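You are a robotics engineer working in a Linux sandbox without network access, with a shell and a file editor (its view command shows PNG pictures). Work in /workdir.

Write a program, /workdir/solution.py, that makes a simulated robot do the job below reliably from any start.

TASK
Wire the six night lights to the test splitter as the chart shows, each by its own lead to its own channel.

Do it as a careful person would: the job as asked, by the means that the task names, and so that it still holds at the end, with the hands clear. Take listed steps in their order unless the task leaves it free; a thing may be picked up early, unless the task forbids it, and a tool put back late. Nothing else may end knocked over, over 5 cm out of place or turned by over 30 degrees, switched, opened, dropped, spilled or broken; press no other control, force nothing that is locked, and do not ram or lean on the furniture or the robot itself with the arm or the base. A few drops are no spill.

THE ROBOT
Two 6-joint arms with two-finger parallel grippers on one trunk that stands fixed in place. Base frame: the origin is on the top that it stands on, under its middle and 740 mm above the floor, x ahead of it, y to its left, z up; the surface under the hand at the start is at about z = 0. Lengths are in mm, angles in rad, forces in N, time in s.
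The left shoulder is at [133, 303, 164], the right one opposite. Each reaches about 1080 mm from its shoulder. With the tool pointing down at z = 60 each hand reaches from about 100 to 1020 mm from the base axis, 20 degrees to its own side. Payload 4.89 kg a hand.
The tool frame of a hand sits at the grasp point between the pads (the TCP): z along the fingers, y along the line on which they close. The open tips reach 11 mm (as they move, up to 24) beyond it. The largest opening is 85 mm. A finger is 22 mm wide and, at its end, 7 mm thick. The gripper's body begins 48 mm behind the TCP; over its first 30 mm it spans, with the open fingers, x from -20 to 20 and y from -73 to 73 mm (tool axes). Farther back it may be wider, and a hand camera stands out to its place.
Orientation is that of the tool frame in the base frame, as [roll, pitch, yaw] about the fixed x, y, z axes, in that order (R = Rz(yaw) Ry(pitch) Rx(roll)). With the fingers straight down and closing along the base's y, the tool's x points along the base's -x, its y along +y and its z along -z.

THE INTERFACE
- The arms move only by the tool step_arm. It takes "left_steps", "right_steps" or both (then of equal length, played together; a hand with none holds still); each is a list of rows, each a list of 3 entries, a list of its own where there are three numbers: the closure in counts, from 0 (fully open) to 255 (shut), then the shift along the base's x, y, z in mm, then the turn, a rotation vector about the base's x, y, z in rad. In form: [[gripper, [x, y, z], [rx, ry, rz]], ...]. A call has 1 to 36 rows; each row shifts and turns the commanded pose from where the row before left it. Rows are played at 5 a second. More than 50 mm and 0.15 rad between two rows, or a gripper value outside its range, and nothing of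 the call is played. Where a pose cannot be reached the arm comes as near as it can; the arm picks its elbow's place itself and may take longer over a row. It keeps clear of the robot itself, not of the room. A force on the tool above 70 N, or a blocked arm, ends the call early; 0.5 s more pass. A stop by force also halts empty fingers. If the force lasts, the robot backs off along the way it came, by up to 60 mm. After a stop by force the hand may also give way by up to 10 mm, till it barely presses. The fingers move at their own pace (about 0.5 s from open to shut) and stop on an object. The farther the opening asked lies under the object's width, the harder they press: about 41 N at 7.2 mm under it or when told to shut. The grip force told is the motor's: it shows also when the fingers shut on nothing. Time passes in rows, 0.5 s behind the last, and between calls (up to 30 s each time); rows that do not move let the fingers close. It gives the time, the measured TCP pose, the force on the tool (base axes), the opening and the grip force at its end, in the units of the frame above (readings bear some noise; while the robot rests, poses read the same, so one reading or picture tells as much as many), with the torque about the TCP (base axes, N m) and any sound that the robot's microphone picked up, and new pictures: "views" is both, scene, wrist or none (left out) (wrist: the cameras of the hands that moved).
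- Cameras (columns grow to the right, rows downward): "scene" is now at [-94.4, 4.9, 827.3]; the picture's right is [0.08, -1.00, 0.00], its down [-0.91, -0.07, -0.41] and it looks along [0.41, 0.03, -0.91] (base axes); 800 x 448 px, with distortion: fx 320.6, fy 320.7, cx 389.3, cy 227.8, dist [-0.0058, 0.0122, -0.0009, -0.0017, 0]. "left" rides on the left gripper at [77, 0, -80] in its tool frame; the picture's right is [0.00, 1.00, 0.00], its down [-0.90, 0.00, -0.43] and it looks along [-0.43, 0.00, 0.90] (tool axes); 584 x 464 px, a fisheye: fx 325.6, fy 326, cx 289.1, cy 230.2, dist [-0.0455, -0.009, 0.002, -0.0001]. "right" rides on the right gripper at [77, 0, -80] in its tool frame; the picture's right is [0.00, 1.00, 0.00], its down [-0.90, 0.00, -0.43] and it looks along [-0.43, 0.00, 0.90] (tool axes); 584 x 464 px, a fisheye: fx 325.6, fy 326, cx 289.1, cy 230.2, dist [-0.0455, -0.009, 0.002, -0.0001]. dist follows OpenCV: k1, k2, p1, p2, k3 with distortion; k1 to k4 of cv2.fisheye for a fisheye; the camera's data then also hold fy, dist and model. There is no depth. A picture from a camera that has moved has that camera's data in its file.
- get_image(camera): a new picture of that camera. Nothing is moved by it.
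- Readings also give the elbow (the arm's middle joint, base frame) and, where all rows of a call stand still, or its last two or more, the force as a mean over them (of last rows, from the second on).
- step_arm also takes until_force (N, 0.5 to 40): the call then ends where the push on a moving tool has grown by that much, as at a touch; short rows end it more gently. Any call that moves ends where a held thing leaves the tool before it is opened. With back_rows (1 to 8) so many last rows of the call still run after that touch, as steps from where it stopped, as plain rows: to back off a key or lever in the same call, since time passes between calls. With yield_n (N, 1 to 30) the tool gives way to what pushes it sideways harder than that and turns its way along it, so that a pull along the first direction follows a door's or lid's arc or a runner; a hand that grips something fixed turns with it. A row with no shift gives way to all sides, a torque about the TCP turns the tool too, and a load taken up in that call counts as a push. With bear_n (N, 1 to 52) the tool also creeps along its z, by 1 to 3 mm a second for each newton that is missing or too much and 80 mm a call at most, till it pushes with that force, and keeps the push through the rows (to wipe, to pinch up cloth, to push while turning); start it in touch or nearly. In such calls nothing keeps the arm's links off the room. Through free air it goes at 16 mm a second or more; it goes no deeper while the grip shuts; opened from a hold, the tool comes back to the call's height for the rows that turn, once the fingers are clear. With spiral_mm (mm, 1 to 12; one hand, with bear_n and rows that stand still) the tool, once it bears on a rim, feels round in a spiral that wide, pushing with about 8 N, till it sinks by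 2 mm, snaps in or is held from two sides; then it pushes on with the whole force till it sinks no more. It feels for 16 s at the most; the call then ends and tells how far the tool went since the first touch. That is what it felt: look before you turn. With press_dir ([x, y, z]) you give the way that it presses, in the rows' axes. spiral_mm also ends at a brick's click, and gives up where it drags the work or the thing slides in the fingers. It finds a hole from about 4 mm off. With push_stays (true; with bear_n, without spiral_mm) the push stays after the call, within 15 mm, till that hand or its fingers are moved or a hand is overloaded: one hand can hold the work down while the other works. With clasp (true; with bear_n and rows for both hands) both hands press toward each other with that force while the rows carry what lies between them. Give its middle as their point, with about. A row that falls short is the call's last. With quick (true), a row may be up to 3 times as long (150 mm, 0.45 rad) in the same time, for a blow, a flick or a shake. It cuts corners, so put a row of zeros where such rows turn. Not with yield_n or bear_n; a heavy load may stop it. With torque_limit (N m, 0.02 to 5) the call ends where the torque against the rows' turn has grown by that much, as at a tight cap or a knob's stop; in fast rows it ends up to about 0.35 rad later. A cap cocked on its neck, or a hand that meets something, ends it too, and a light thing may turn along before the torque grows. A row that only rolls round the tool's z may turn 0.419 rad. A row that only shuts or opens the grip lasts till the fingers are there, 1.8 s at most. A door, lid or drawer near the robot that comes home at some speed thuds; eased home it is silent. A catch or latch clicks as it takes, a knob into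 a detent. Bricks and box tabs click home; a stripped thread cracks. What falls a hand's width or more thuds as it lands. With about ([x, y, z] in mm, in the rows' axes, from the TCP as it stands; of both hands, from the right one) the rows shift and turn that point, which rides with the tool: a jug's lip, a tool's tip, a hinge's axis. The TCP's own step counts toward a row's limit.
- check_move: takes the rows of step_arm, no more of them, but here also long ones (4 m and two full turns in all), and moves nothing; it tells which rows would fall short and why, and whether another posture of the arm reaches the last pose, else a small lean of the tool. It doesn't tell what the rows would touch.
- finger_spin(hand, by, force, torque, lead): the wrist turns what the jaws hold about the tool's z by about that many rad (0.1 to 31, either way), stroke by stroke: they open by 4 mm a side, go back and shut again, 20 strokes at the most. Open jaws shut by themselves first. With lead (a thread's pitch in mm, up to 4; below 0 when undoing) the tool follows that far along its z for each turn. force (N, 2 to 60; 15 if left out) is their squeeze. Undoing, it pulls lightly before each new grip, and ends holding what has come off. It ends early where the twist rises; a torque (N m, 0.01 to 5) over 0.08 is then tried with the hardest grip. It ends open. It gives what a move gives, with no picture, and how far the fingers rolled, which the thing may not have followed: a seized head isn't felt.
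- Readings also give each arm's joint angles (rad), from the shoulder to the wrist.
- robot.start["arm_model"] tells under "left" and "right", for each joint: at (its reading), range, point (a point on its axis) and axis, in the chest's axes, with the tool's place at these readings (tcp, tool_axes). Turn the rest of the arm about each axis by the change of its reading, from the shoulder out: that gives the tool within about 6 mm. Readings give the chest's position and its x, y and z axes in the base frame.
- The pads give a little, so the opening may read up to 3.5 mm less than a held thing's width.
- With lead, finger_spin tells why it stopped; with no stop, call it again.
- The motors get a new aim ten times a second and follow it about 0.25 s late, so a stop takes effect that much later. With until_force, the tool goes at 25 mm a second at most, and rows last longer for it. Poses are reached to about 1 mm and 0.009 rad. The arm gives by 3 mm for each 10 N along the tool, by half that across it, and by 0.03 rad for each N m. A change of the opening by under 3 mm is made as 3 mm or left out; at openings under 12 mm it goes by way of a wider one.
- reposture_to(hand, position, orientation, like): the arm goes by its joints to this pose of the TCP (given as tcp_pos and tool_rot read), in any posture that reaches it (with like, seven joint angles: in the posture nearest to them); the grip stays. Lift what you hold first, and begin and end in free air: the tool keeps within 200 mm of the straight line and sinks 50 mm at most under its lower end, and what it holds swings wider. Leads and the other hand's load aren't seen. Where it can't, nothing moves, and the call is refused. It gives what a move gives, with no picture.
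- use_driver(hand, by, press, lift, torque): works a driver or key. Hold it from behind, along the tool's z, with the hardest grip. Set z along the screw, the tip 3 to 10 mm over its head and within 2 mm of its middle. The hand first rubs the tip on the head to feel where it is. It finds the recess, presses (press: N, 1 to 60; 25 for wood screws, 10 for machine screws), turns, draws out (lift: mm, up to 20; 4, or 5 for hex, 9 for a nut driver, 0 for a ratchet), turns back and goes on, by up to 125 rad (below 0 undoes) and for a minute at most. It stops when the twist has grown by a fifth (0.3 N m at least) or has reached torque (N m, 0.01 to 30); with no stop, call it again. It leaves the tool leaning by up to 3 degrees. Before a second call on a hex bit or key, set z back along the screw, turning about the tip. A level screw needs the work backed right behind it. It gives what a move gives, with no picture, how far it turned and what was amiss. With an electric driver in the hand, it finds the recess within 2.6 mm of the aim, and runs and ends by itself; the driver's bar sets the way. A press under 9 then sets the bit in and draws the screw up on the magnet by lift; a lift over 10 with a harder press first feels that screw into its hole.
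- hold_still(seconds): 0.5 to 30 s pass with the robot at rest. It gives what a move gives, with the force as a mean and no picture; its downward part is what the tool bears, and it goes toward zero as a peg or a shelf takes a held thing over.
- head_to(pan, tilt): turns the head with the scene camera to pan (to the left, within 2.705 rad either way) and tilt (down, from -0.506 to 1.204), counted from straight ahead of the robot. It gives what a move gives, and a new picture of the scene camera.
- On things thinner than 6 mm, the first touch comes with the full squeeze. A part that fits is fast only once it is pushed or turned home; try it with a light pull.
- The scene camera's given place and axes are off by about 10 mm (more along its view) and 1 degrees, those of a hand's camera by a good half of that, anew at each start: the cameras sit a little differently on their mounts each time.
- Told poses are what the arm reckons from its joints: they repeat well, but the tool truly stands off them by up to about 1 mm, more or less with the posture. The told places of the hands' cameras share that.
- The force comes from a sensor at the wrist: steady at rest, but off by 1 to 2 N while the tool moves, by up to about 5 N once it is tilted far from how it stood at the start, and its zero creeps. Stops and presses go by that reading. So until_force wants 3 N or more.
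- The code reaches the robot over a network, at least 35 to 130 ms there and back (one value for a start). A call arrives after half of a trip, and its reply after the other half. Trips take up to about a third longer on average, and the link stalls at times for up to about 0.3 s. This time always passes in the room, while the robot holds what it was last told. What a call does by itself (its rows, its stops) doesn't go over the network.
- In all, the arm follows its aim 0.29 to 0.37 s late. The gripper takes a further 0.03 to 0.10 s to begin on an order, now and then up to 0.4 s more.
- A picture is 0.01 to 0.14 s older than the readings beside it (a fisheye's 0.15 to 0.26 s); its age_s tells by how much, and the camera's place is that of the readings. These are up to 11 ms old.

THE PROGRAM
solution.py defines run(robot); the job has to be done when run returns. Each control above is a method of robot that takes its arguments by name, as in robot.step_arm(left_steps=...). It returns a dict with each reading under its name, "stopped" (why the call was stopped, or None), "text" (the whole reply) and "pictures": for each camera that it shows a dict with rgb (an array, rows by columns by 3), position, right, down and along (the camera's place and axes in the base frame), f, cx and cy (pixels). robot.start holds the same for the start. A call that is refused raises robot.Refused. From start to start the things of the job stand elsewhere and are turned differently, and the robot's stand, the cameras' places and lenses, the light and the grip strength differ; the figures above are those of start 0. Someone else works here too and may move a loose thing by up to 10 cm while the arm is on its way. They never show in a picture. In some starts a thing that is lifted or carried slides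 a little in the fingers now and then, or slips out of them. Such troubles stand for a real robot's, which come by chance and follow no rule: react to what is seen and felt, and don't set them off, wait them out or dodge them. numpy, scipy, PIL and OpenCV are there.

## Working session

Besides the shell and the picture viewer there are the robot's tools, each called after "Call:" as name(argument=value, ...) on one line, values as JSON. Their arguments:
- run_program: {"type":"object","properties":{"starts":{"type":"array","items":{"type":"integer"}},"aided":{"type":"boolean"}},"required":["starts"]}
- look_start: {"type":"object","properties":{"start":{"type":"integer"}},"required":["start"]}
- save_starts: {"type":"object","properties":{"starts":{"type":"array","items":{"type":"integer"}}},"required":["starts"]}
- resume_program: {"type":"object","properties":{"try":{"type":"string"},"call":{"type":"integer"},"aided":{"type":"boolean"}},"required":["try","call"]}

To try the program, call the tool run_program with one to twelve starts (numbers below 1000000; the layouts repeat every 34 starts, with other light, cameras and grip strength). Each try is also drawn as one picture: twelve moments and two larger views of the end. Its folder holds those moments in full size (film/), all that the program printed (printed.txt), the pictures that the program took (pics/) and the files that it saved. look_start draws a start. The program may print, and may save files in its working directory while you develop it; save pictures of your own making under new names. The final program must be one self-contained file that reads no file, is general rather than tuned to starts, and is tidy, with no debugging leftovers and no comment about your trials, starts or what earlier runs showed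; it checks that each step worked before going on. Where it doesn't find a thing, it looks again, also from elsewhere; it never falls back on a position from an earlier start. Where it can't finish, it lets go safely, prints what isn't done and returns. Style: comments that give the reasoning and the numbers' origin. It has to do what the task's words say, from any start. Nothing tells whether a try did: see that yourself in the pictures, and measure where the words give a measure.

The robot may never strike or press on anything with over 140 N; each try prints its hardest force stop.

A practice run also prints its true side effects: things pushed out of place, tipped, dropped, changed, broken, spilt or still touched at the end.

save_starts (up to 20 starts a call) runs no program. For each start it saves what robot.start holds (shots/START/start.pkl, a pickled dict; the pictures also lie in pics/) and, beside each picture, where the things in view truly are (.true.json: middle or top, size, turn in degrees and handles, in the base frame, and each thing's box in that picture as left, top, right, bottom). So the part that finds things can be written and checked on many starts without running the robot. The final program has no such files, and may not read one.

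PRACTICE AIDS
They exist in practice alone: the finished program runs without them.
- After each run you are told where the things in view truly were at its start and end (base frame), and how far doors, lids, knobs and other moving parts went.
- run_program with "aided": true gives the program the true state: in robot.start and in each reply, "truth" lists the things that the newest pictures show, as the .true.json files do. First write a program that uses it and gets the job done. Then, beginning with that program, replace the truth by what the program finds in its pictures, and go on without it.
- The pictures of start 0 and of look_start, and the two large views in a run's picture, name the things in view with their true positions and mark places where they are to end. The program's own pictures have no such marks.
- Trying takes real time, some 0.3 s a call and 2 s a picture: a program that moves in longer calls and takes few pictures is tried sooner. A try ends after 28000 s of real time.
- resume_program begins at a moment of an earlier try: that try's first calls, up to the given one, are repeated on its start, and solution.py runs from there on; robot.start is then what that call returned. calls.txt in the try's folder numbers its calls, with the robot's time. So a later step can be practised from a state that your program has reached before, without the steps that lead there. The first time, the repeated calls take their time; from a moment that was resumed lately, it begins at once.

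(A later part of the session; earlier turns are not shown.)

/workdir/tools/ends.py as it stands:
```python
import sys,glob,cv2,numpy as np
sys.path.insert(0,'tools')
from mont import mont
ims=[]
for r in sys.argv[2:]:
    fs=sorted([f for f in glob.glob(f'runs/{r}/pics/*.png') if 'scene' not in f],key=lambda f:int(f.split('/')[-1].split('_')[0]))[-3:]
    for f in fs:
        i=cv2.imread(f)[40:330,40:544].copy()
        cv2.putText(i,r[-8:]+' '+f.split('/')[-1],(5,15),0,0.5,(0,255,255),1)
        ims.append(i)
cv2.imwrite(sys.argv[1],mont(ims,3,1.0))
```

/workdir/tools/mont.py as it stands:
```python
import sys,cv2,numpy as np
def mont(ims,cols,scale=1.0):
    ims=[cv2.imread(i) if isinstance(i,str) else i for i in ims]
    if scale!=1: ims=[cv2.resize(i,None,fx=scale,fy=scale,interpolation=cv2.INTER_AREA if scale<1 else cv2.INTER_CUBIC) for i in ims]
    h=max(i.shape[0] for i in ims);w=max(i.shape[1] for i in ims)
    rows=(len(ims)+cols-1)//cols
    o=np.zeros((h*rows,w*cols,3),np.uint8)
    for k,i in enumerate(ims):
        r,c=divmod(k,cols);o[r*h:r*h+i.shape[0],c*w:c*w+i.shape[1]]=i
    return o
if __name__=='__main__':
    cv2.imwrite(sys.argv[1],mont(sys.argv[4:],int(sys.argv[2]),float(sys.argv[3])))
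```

Call:
run_program(starts=[382,384,385,388,389,390,391,392,393,394,395,396])

```text
start 382: the program ran to its end; ended at 1792 s after 718 calls; force stops 0; side effects: none; picture: runs/052_start382/film.png
truly, at the start (base frame, mm): black lead middle [297.0, 117.0, 3.0]; black flat plug middle [337.0, 225.0, 6.0], turned 150.0 degrees; black round plug middle [373.0, 207.0, 6.0], turned 151.0 degrees; red lead middle [164.0, 253.0, 2.0]; red flat plug middle [214.0, 359.0, 6.0], turned 145.0 degrees; red round plug middle [247.0, 336.0, 6.0], turned 145.0 degrees; blue lead middle [336.0, -210.0, 2.0]; blue flat plug middle [340.0, -120.0, 6.0], turned -163.0 degrees; blue round plug middle [378.0, -108.0, 6.0], turned -163.0 degrees; yellow lead middle [210.0, -43.0, 2.0]; yellow flat plug middle [153.0, 60.0, 6.0], turned -161.0 degrees; yellow round plug middle [191.0, 73.0, 6.0], turned -161.0 degrees; white lead middle [270.0, 67.0, 5.0]; white flat plug middle [240.0, 180.0, 6.0], turned -175.0 degrees; white round plug middle [283.0, 183.0, 6.0], turned -176.0 degrees; green lead middle [319.0, 281.0, 2.0]
truly, at the end (base frame, mm): black lead middle [375.0, 326.0, 28.0]; black flat plug middle [431.0, 177.0, 33.0], turned 89.0 degrees; red lead middle [342.0, 254.0, 16.0]; red flat plug middle [431.0, 145.0, 33.0], turned -89.0 degrees; red round plug middle [431.0, 375.0, 33.0], turned 90.0 degrees; blue lead middle [385.0, 320.0, 27.0]; blue flat plug middle [431.0, 208.0, 33.0], turned 89.0 degrees; blue round plug middle [430.0, 283.0, 33.0], turned 88.0 degrees; yellow lead middle [348.0, 86.0, 20.0]; yellow flat plug middle [431.0, 84.0, 33.0], turned 89.0 degrees; yellow round plug middle [431.0, -22.0, 33.0],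 turned 89.0 degrees; white lead middle [336.0, -39.0, 13.0]; white flat plug middle [431.0, 53.0, 33.0], turned -90.0 degrees; white round plug middle [431.0, -115.0, 33.0], turned 89.0 degrees; green lead middle [369.0, -45.0, 16.0]; green flat plug middle [431.0, 114.0, 33.0], turned 92.0 degrees
Trying again: the black round plug didn't go in.
Trying again: the black round plug didn't go in.
Trying again: a finger came down on something.
Trying again: a finger came down on something.
Trying again: the left arm was stopped: stopped in row 8 (left hand): the force on the tool changed by as much as was asked; the commanded pose now lies on the row's line, as far along as the tool got.
Trying again: a finger came down on something.
Trying again: a finger came down on something.
Trying again: a finger came down on something.
Trying again: a finger came down on something.
Trying again: the left arm was stopped: stopped in row 11 (left hand): the force on the tool changed by as much as was asked; the commanded pose now lies on the row's line, as far along as the tool got.
All six lights are wired.

start 384: the program ran to its end; ended at 802 s after 276 calls; force stops 0; side effects: none; picture: runs/052_start384/film.png
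truly, at the start (base frame, mm): black lead middle [310.0, 43.0, 4.0]; black flat plug middle [312.0, 168.0, 6.0], turned 171.0 degrees; black round plug middle [350.0, 142.0, 6.0], turned 179.0 degrees; red lead middle [308.0, 340.0, 2.0]; red flat plug middle [226.0, 422.0, 6.0], turned -144.0 degrees; red round plug middle [258.0, 446.0, 6.0], turned -145.0 degrees; blue lead middle [417.0, -176.0, 2.0]; blue flat plug middle [370.0, -78.0, 6.0], turned -149.0 degrees; blue round plug middle [405.0, -57.0, 6.0], turned -149.0 degrees; yellow lead middle [216.0, -118.0, 2.0]; yellow flat plug middle [184.0, -5.0, 6.0], turned -174.0 degrees; yellow round plug middle [224.0, -1.0, 6.0], turned -174.0 degrees; white lead middle [291.0, 81.0, 3.0]; white flat plug middle [215.0, 169.0, 6.0], turned -152.0 degrees; white round plug middle [248.0, 191.0, 6.0], turned -150.0 degrees; green lead middle [392.0, 285.0, 2.0]
truly, at the end (base frame, mm): black lead middle [363.0, 326.0, 17.0]; black flat plug middle [431.0, 177.0, 33.0], turned 88.0 degrees; black round plug middle [431.0, 468.0, 33.0], turned -89.0 degrees; red lead middle [354.0, 273.0, 12.0]; red flat plug middle [431.0, 146.0, 33.0], turned 90.0 degrees; red round plug middle [431.0, 375.0, 33.0], turned 90.0 degrees; blue lead middle [364.0, 298.0, 14.0]; blue flat plug middle [431.0, 208.0, 33.0], turned 89.0 degrees; blue round plug middle [431.0, 282.0, 33.0], turned 90.0 degrees; yellow lead middle [320.0, 26.0, 12.0]; yellow flat plug middle [431.0, 83.0, 33.0], turned 90.0 degrees; yellow round plug middle [431.0, -22.0, 33.0], turned 90.0 degrees; white lead middle [325.0, -29.0, 15.0]; white flat plug middle [431.0, 53.0, 33.0], turned 90.0 degrees; white round plug middle [431.0, -115.0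, 33.0], turned 90.0 degrees; green lead middle [367.0, -47.0, 15.0]
All six lights are wired.

start 385: the program ran to its end; ended at 823 s after 311 calls; force stops 0; side effects: none; picture: runs/052_start385/film.png
truly, at the start (base frame, mm): black lead middle [307.0, 187.0, 2.0]; black flat plug middle [322.0, 303.0, 6.0], turned 163.0 degrees; black round plug middle [360.0, 291.0, 6.0], turned 163.0 degrees; red lead middle [236.0, 438.0, 2.0]; red flat plug middle [254.0, 553.0, 6.0], turned 161.0 degrees; red round plug middle [292.0, 541.0, 6.0], turned 161.0 degrees; blue lead middle [345.0, -58.0, 2.0]; blue flat plug middle [342.0, 53.0, 6.0], turned 176.0 degrees; blue round plug middle [382.0, 50.0, 6.0], turned 176.0 degrees; yellow lead middle [229.0, -7.0, 2.0]; yellow flat plug middle [255.0, 107.0, 6.0], turned 157.0 degrees; yellow round plug middle [292.0, 92.0, 6.0], turned 157.0 degrees; white lead middle [395.0, 282.0, 5.0]; white flat plug middle [332.0, 374.0, 6.0], turned -149.0 degrees; white round plug middle [366.0, 395.0, 6.0], turned -149.0 degrees; green lead middle [351.0, 434.0, 2.0]
truly, at the end (base frame, mm): black lead middle [357.0, 471.0, 14.0]; black flat plug middle [431.0, 327.0, 33.0], turned 89.0 degrees; black round plug middle [431.0, 618.0, 33.0], turned -88.0 degrees; red lead middle [334.0, 419.0, 20.0]; red flat plug middle [431.0, 296.0, 33.0], turned -90.0 degrees; red round plug middle [431.0, 525.0, 33.0], turned 90.0 degrees; blue lead middle [333.0, 408.0, 14.0]; blue flat plug middle [431.0, 358.0, 33.0], turned 89.0 degrees; blue round plug middle [431.0, 432.0, 33.0], turned 90.0 degrees; yellow lead middle [320.0, 178.0, 12.0]; yellow flat plug middle [431.0, 233.0, 33.0],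 turned 91.0 degrees; yellow round plug middle [431.0, 128.0, 33.0], turned 90.0 degrees; white lead middle [325.0, 126.0, 16.0]; white flat plug middle [431.0, 202.0, 33.0], turned 91.0 degrees; white round plug middle [431.0, 35.0, 33.0], turned 90.0 degrees; green lead middle [387.0, 110.0, 31.0]
All six lights are wired.

start 388: the program ran to its end; ended at 1018 s after 358 calls; force stops 0; side effects: none; picture: runs/052_start388/film.png
truly, at the start (base frame, mm): black lead middle [349.0, 72.0, 2.0]; black flat plug middle [284.0, 165.0, 6.0], turned -149.0 degrees; black round plug middle [318.0, 186.0, 6.0], turned -149.0 degrees; red lead middle [238.0, 189.0, 2.0]; red flat plug middle [174.0, 287.0, 6.0], turned -157.0 degrees; red round plug middle [211.0, 303.0, 6.0], turned -157.0 degrees; blue lead middle [292.0, -251.0, 2.0]; blue flat plug middle [281.0, -137.0, 6.0], turned 179.0 degrees; blue round plug middle [321.0, -138.0, 6.0], turned 179.0 degrees; yellow lead middle [190.0, -145.0, 2.0]; yellow flat plug middle [124.0, -48.0, 6.0], turned -155.0 degrees; yellow round plug middle [158.0, -33.0, 6.0], turned -158.0 degrees; white lead middle [192.0, -31.0, 2.0]; white flat plug middle [130.0, 69.0, 6.0], turned -158.0 degrees; white round plug middle [168.0, 83.0, 6.0], turned -158.0 degrees; green lead middle [322.0, 183.0, 7.0]
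truly, at the end (base frame, mm): black lead middle [348.0, 268.0, 10.0]; black flat plug middle [380.0, 128.0, 33.0], turned -93.0 degrees; black round plug middle [381.0, 418.0, 33.0], turned 91.0 degrees; red lead middle [308.0, 222.0, 12.0]; red flat plug middle [381.0, 96.0, 33.0], turned 90.0 degrees; red round plug middle [381.0, 325.0, 33.0], turned 90.0 degrees; blue lead middle [316.0, 233.0, 15.0]; blue flat plug middle [381.0, 158.0, 33.0], turned 89.0 degrees; blue round plug middle [381.0, 232.0, 33.0], turned 90.0 degrees; yellow lead middle [275.0, -18.0, 23.0]; yellow flat plug middle [381.0, 34.0, 33.0], turned -90.0 degrees; yellow round plug middle [381.0, -72.0, 33.0], turned 91.0 degrees; white lead middle [300.0, -91.0, 14.0]; white flat plug middle [380.0, 1.0, 33.0], turned 94.0 degrees; white round plug middle [381.0, -165.0, 33.0], turned 90.0 degrees; green lead middle [320.0, -94.0, 14.0]
All six lights are wired.

start 389: the program ran to its end; ended at 945 s after 343 calls; force stops 0; side effects: none; picture: runs/052_start389/film.png
truly, at the start (base frame, mm): black lead middle [316.0, 353.0, 2.0]; black flat plug middle [317.0, 470.0, 6.0], turned 170.0 degrees; black round plug middle [356.0, 463.0, 6.0], turned 170.0 degrees; red lead middle [186.0, 548.0, 3.0]; red flat plug middle [119.0, 642.0, 6.0], turned -155.0 degrees; red round plug middle [154.0, 662.0, 6.0], turned -154.0 degrees; blue lead middle [320.0, 62.0, 2.0]; blue flat plug middle [315.0, 175.0, 6.0], turned 177.0 degrees; blue round plug middle [352.0, 177.0, 6.0], turned 171.0 degrees; yellow lead middle [235.0, 78.0, 2.0]; yellow flat plug middle [194.0, 190.0, 6.0], turned -164.0 degrees; yellow round plug middle [234.0, 191.0, 6.0],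 turned -164.0 degrees; white lead middle [225.0, 327.0, 2.0]; white flat plug middle [184.0, 437.0, 6.0], turned -169.0 degrees; white round plug middle [225.0, 443.0, 6.0], turned -170.0 degrees; green lead middle [263.0, 541.0, 3.0]
truly, at the end (base frame, mm): black lead middle [313.0, 570.0, 16.0]; black flat plug middle [381.0, 427.0, 33.0], turned 89.0 degrees; black round plug middle [381.0, 718.0, 33.0], turned -89.0 degrees; red lead middle [299.0, 516.0, 21.0]; red flat plug middle [381.0, 396.0, 33.0], turned -91.0 degrees; red round plug middle [381.0, 625.0, 33.0], turned -90.0 degrees; blue lead middle [271.0, 508.0, 23.0]; blue flat plug middle [381.0, 457.0, 33.0], turned 90.0 degrees; blue round plug middle [381.0, 532.0, 33.0], turned -90.0 degrees; yellow lead middle [270.0, 276.0, 13.0]; yellow flat plug middle [381.0, 334.0, 33.0], turned 89.0 degrees; yellow round plug middle [381.0, 228.0, 33.0], turned 91.0 degrees; white lead middle [329.0, 236.0, 28.0]; white flat plug middle [381.0, 303.0, 33.0], turned -90.0 degrees; white round plug middle [381.0, 135.0, 33.0], turned -91.0 degrees; green lead middle [318.0, 203.0, 15.0]
All six lights are wired.

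start 390: the program ran to its end; ended at 900 s after 318 calls; force stops 0; side effects: none; picture: runs/052_start390/film.png
truly, at the start (base frame, mm): black lead middle [261.0, -9.0, 2.0]; black flat plug middle [280.0, 106.0, 6.0], turned 161.0 degrees; black round plug middle [318.0, 93.0, 6.0], turned 161.0 degrees; red lead middle [241.0, 204.0, 2.0]; red flat plug middle [192.0, 311.0, 6.0], turned -165.0 degrees; red round plug middle [231.0, 321.0, 6.0], turned -165.0 degrees; blue lead middle [292.0, -259.0, 2.0]; blue flat plug middle [310.0, -167.0, 6.0], turned -174.0 degrees; blue round plug middle [350.0, -162.0, 6.0], turned -174.0 degrees; yellow lead middle [214.0, -184.0, 2.0]; yellow flat plug middle [162.0, -79.0, 6.0], turned -163.0 degrees; yellow round plug middle [200.0, -68.0, 6.0], turned -163.0 degrees; white lead middle [156.0, 21.0, 2.0]; white flat plug middle [158.0, 138.0, 6.0], turned 169.0 degrees; white round plug middle [198.0, 130.0, 6.0], turned 169.0 degrees; green lead middle [360.0, 280.0, 2.0]
truly, at the end (base frame, mm): black lead middle [326.0, 280.0, 12.0]; black flat plug middle [380.0, 127.0, 33.0], turned 87.0 degrees; black round plug middle [381.0, 418.0, 33.0], turned 90.0 degrees; red lead middle [287.0, 214.0, 15.0]; red flat plug middle [381.0, 96.0, 33.0], turned 90.0 degrees; red round plug middle [381.0, 325.0, 33.0], turned -90.0 degrees; blue lead middle [322.0, 259.0, 15.0]; blue flat plug middle [381.0, 158.0, 33.0], turned 89.0 degrees; blue round plug middle [381.0, 232.0, 33.0], turned 90.0 degrees; yellow lead middle [270.0, -17.0, 12.0]; yellow flat plug middle [381.0, 34.0, 33.0], turned 90.0 degrees; yellow round plug middle [381.0, -72.0, 33.0], turned 90.0 degrees; white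 lead middle [275.0, -79.0, 15.0]; white flat plug middle [381.0, 3.0, 33.0], turned 90.0 degrees; white round plug middle [381.0, -165.0, 33.0], turned 90.0 degrees; green lead middle [342.0, -106.0, 20.0]
All six lights are wired.

start 391: the program ran to its end; ended at 883 s after 307 calls; force stops 0; side effects: none; picture: runs/052_start391/film.png
truly, at the start (base frame, mm): black lead middle [301.0, 382.0, 2.0]; black flat plug middle [344.0, 490.0, 6.0], turned 149.0 degrees; black round plug middle [378.0, 470.0, 6.0], turned 149.0 degrees; red lead middle [172.0, 597.0, 2.0]; red flat plug middle [138.0, 709.0, 6.0], turned -173.0 degrees; red round plug middle [178.0, 714.0, 6.0], turned -173.0 degrees; blue lead middle [336.0, 124.0, 2.0]; blue flat plug middle [329.0, 240.0, 6.0], turned 174.0 degrees; blue round plug middle [368.0, 236.0, 6.0], turned 174.0 degrees; yellow lead middle [220.0, 167.0, 2.0]; yellow flat plug middle [228.0, 283.0, 6.0], turned 166.0 degrees; yellow round plug middle [267.0, 274.0, 6.0], turned 166.0 degrees; white lead middle [194.0, 350.0, 2.0]; white flat plug middle [234.0, 459.0, 6.0], turned 150.0 degrees; white round plug middle [269.0, 439.0, 6.0], turned 150.0 degrees; green lead middle [411.0, 656.0, 2.0]
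truly, at the end (base frame, mm): black lead middle [356.0, 623.0, 15.0]; black flat plug middle [431.0, 477.0, 33.0], turned 88.0 degrees; red lead middle [336.0, 564.0, 22.0]; red flat plug middle [431.0, 445.0, 33.0], turned 90.0 degrees; red round plug middle [431.0, 675.0, 33.0], turned -90.0 degrees; blue lead middle [321.0, 553.0, 22.0]; blue flat plug middle [431.0, 507.0, 33.0], turned 90.0 degrees; blue round plug middle [431.0, 582.0, 33.0], turned -90.0 degrees; yellow lead middle [320.0, 335.0, 12.0]; yellow flat plug middle [430.0, 385.0, 33.0], turned 86.0 degrees; yellow round plug middle [431.0, 278.0, 33.0], turned 90.0 degrees; white lead middle [325.0, 267.0, 13.0]; white flat plug middle [431.0, 353.0, 32.0], turned 90.0 degrees; white round plug middle [431.0, 185.0, 33.0], turned 90.0 degrees; green lead middle [392.0, 244.0, 20.0]; green flat plug middle [431.0, 414.0, 33.0], turned 92.0 degrees
All six lights are wired.

start 392: the program ran to its end; ended at 778 s after 275 calls; force stops 0; side effects: none; picture: runs/052_start392/film.png
truly, at the start (base frame, mm): black lead middle [372.0, 401.0, 2.0]; black flat plug middle [329.0, 509.0, 6.0], turned -168.0 degrees; black round plug middle [369.0, 517.0, 6.0], turned -168.0 degrees; red lead middle [182.0, 587.0, 2.0]; red flat plug middle [164.0, 702.0, 6.0], turned 179.0 degrees; red round plug middle [204.0, 702.0, 6.0], turned 179.0 degrees; blue lead middle [413.0, 146.0, 2.0]; blue flat plug middle [363.0, 246.0, 6.0], turned -153.0 degrees; blue round plug middle [399.0, 264.0, 6.0], turned -153.0 degrees; yellow lead middle [240.0, 118.0, 2.0]; yellow flat plug middle [221.0, 233.0, 6.0], turned 179.0 degrees; yellow round plug middle [261.0, 233.0, 6.0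], turned 179.0 degrees; white lead middle [231.0, 367.0, 2.0]; white flat plug middle [222.0, 483.0, 6.0], turned 175.0 degrees; white round plug middle [261.0, 480.0, 6.0], turned 175.0 degrees; green lead middle [334.0, 662.0, 2.0]
truly, at the end (base frame, mm): black lead middle [370.0, 622.0, 12.0]; black flat plug middle [431.0, 477.0, 33.0], turned 89.0 degrees; red lead middle [337.0, 564.0, 15.0]; red flat plug middle [431.0, 445.0, 33.0], turned 90.0 degrees; red round plug middle [431.0, 675.0, 33.0], turned -91.0 degrees; blue lead middle [363.0, 582.0, 15.0]; blue flat plug middle [431.0, 507.0, 33.0], turned 90.0 degrees; blue round plug middle [431.0, 582.0, 33.0], turned 90.0 degrees; yellow lead middle [320.0, 327.0, 12.0]; yellow flat plug middle [431.0, 383.0, 33.0], turned 92.0 degrees; yellow round plug middle [431.0, 278.0, 33.0], turned 90.0 degrees; white lead middle [326.0, 269.0, 13.0]; white flat plug middle [431.0, 353.0, 33.0], turned 90.0 degrees; white round plug middle [431.0, 185.0, 33.0], turned 90.0 degrees; green lead middle [364.0, 253.0, 23.0]; green flat plug middle [431.0, 414.0, 33.0], turned 91.0 degrees
All six lights are wired.

start 393: the program ran to its end; ended at 847 s after 318 calls; force stops 0; side effects: none; picture: runs/052_start393/film.png
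truly, at the start (base frame, mm): black lead middle [401.0, 276.0, 3.0]; black flat plug middle [342.0, 362.0, 6.0], turned -154.0 degrees; black round plug middle [378.0, 380.0, 6.0], turned -154.0 degrees; red lead middle [239.0, 527.0, 4.0]; red flat plug middle [177.0, 628.0, 6.0], turned -166.0 degrees; red round plug middle [215.0, 638.0, 6.0], turned -166.0 degrees; blue lead middle [415.0, 89.0, 2.0]; blue flat plug middle [365.0, 186.0, 6.0], turned -147.0 degrees; blue round plug middle [398.0, 208.0, 6.0], turned -147.0 degrees; yellow lead middle [232.0, 37.0, 2.0]; yellow flat plug middle [251.0, 152.0, 6.0], turned 161.0 degrees; yellow round plug middle [289.0, 140.0, 6.0], turned 161.0 degrees; white lead middle [307.0, 326.0, 2.0]; white flat plug middle [253.0, 429.0, 6.0], turned -162.0 degrees; white round plug middle [291.0, 442.0, 6.0], turned -162.0 degrees; green lead middle [310.0, 542.0, 2.0]
truly, at the end (base frame, mm): black lead middle [361.0, 534.0, 21.0]; black flat plug middle [431.0, 377.0, 33.0], turned 88.0 degrees; black round plug middle [431.0, 668.0, 33.0], turned -89.0 degrees; red lead middle [333.0, 461.0, 17.0]; red flat plug middle [431.0, 346.0, 33.0], turned -90.0 degrees; red round plug middle [431.0, 575.0, 33.0], turned -90.0 degrees; blue lead middle [320.0, 443.0, 25.0]; blue flat plug middle [431.0, 407.0, 33.0], turned 91.0 degrees; blue round plug middle [431.0, 482.0, 33.0], turned -90.0 degrees; yellow lead middle [320.0, 235.0, 14.0]; yellow flat plug middle [431.0, 284.0, 33.0], turned 90.0 degrees; yellow round plug middle [431.0, 178.0, 33.0], turned 90.0 degrees; white lead middle [325.0, 168.0, 14.0]; white flat plug middle [431.0, 252.0, 33.0], turned 92.0 degrees; white round plug middle [431.0, 85.0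, 33.0], turned 89.0 degrees; green lead middle [370.0, 155.0, 15.0]
All six lights are wired.

start 394: the program ran to its end; ended at 918 s after 328 calls; force stops 0; side effects: none; picture: runs/052_start394/film.png
truly, at the start (base frame, mm): black lead middle [362.0, 112.0, 2.0]; black flat plug middle [371.0, 228.0, 6.0], turned 166.0 degrees; black round plug middle [410.0, 218.0, 6.0], turned 166.0 degrees; red lead middle [183.0, 309.0, 2.0]; red flat plug middle [219.0, 420.0, 6.0], turned 152.0 degrees; red round plug middle [254.0, 402.0, 6.0], turned 152.0 degrees; blue lead middle [341.0, -216.0, 2.0]; blue flat plug middle [339.0, -106.0, 6.0], turned 168.0 degrees; blue round plug middle [378.0, -114.0, 6.0], turned 168.0 degrees; yellow lead middle [146.0, -117.0, 2.0]; yellow flat plug middle [165.0, -1.0, 6.0], turned 161.0 degrees; yellow round plug middle [203.0, -14.0, 6.0], turned 161.0 degrees; white lead middle [216.0, 96.0, 2.0]; white flat plug middle [200.0, 211.0, 6.0], turned 178.0 degrees; white round plug middle [240.0, 210.0, 6.0], turned 178.0 degrees; green lead middle [353.0, 321.0, 2.0]
truly, at the end (base frame, mm): black lead middle [360.0, 327.0, 23.0]; black flat plug middle [431.0, 177.0, 33.0], turned 89.0 degrees; black round plug middle [431.0, 468.0, 33.0], turned 91.0 degrees; red lead middle [350.0, 244.0, 14.0]; red flat plug middle [431.0, 146.0, 32.0], turned -90.0 degrees; red round plug middle [431.0, 375.0, 33.0], turned 90.0 degrees; blue lead middle [328.0, 235.0, 30.0]; blue flat plug middle [431.0, 207.0, 33.0], turned 90.0 degrees; blue round plug middle [431.0, 282.0, 33.0], turned -90.0 degrees; yellow lead middle [320.0, 32.0, 13.0]; yellow flat plug middle [431.0, 84.0, 33.0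], turned 90.0 degrees; yellow round plug middle [431.0, -22.0, 33.0], turned 90.0 degrees; white lead middle [325.0, -29.0, 15.0]; white flat plug middle [431.0, 53.0, 33.0], turned 90.0 degrees; white round plug middle [431.0, -115.0, 33.0], turned 90.0 degrees; green lead middle [365.0, -48.0, 16.0]
Trying again: the blue flat plug didn't go in.
All six lights are wired.

start 395: the program ran to its end; ended at 762 s after 277 calls; force stops 0; side effects: none; picture: runs/052_start395/film.png
truly, at the start (base frame, mm): black lead middle [405.0, 106.0, 2.0]; black flat plug middle [348.0, 206.0, 6.0], turned -155.0 degrees; black round plug middle [385.0, 222.0, 6.0], turned -155.0 degrees; red lead middle [253.0, 282.0, 2.0]; red flat plug middle [201.0, 387.0, 6.0], turned -164.0 degrees; red round plug middle [239.0, 399.0, 6.0], turned -164.0 degrees; blue lead middle [370.0, -167.0, 2.0]; blue flat plug middle [327.0, -59.0, 6.0], turned -168.0 degrees; blue round plug middle [366.0, -50.0, 6.0], turned -168.0 degrees; yellow lead middle [186.0, -55.0, 2.0]; yellow flat plug middle [155.0, 58.0, 6.0], turned -175.0 degrees; yellow round plug middle [195.0, 62.0, 6.0], turned -175.0 degrees; white lead middle [272.0, 54.0, 2.0]; white flat plug middle [202.0, 147.0, 6.0], turned -153.0 degrees; white round plug middle [238.0, 165.0, 6.0], turned -153.0 degrees; green lead middle [333.0, 303.0, 2.0]
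truly, at the end (base frame, mm): black lead middle [357.0, 322.0, 13.0]; black flat plug middle [431.0, 177.0, 33.0], turned 88.0 degrees; red lead middle [335.0, 258.0, 17.0]; red flat plug middle [431.0, 146.0, 33.0], turned -90.0 degrees; red round plug middle [431.0, 375.0, 33.0], turned 90.0 degrees; blue lead middle [331.0, 268.0, 14.0]; blue flat plug middle [431.0, 208.0, 33.0], turned 89.0 degrees; blue round plug middle [431.0, 282.0, 33.0], turned 90.0 degrees; yellow lead middle [320.0, 34.0, 13.0]; yellow flat plug middle [431.0, 84.0, 33.0], turned 90.0 degrees; yellow round plug middle [431.0, -22.0, 33.0], turned 90.0 degrees; white lead middle [325.0, -30.0, 13.0]; white flat plug middle [431.0, 52.0, 33.0], turned 91.0 degrees; white round plug middle [431.0, -115.0, 33.0], turned 90.0 degrees; green lead middle [367.0, -48.0, 15.0]; green flat plug middle [431.0, 114.0, 33.0], turned 93.0 degrees
All six lights are wired.

start 396: the program ran to its end; ended at 762 s after 276 calls; force stops 0; side effects: none; picture: runs/052_start396/film.png
truly, at the start (base frame, mm): black lead middle [380.0, 343.0, 2.0]; black flat plug middle [358.0, 441.0, 6.0], turned -152.0 degrees; black round plug middle [394.0, 460.0, 6.0], turned -152.0 degrees; red lead middle [314.0, 588.0, 2.0]; red flat plug middle [251.0, 686.0, 6.0], turned -157.0 degrees; red round plug middle [288.0, 702.0, 6.0], turned -157.0 degrees; blue lead middle [409.0, 138.0, 2.0]; blue flat plug middle [355.0, 237.0, 6.0], turned -153.0 degrees; blue round plug middle [390.0, 256.0, 6.0], turned -153.0 degrees; yellow lead middle [181.0, 115.0, 2.0]; yellow flat plug middle [203.0, 230.0, 6.0], turned 159.0 degrees; yellow round plug middle [241.0, 216.0, 6.0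], turned 159.0 degrees; white lead middle [231.0, 318.0, 2.0]; white flat plug middle [185.0, 425.0, 6.0], turned -167.0 degrees; white round plug middle [224.0, 434.0, 6.0], turned -167.0 degrees; green lead middle [372.0, 622.0, 2.0]
truly, at the end (base frame, mm): black lead middle [374.0, 627.0, 11.0]; black flat plug middle [431.0, 477.0, 33.0], turned 88.0 degrees; red lead middle [341.0, 562.0, 17.0]; red flat plug middle [431.0, 445.0, 33.0], turned 90.0 degrees; red round plug middle [431.0, 675.0, 33.0], turned 90.0 degrees; blue lead middle [342.0, 574.0, 32.0]; blue flat plug middle [431.0, 507.0, 33.0], turned 90.0 degrees; blue round plug middle [431.0, 582.0, 33.0], turned 90.0 degrees; yellow lead middle [320.0, 332.0, 12.0]; yellow flat plug middle [431.0, 384.0, 33.0], turned 88.0 degrees; yellow round plug middle [431.0, 278.0, 33.0], turned 90.0 degrees; white lead middle [326.0, 266.0, 14.0]; white flat plug middle [431.0, 353.0, 33.0], turned 90.0 degrees; white round plug middle [431.0, 185.0, 33.0], turned 90.0 degrees; green lead middle [368.0, 253.0, 14.0]; green flat plug middle [431.0, 414.0, 32.0], turned 92.0 degrees
All six lights are wired.
```

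```bash
cd /workdir; cmp solution.py old/final_051.py && echo same; python tools/ends.py v/m1.png 052_start382 052_start384 052_start385 052_start388; python tools/ends.py v/m2.png 052_start389 052_start390 052_start391 052_start392; python tools/ends.py v/m3.png 052_start393 052_start394 052_start395 052_start396
```

```text
same
```

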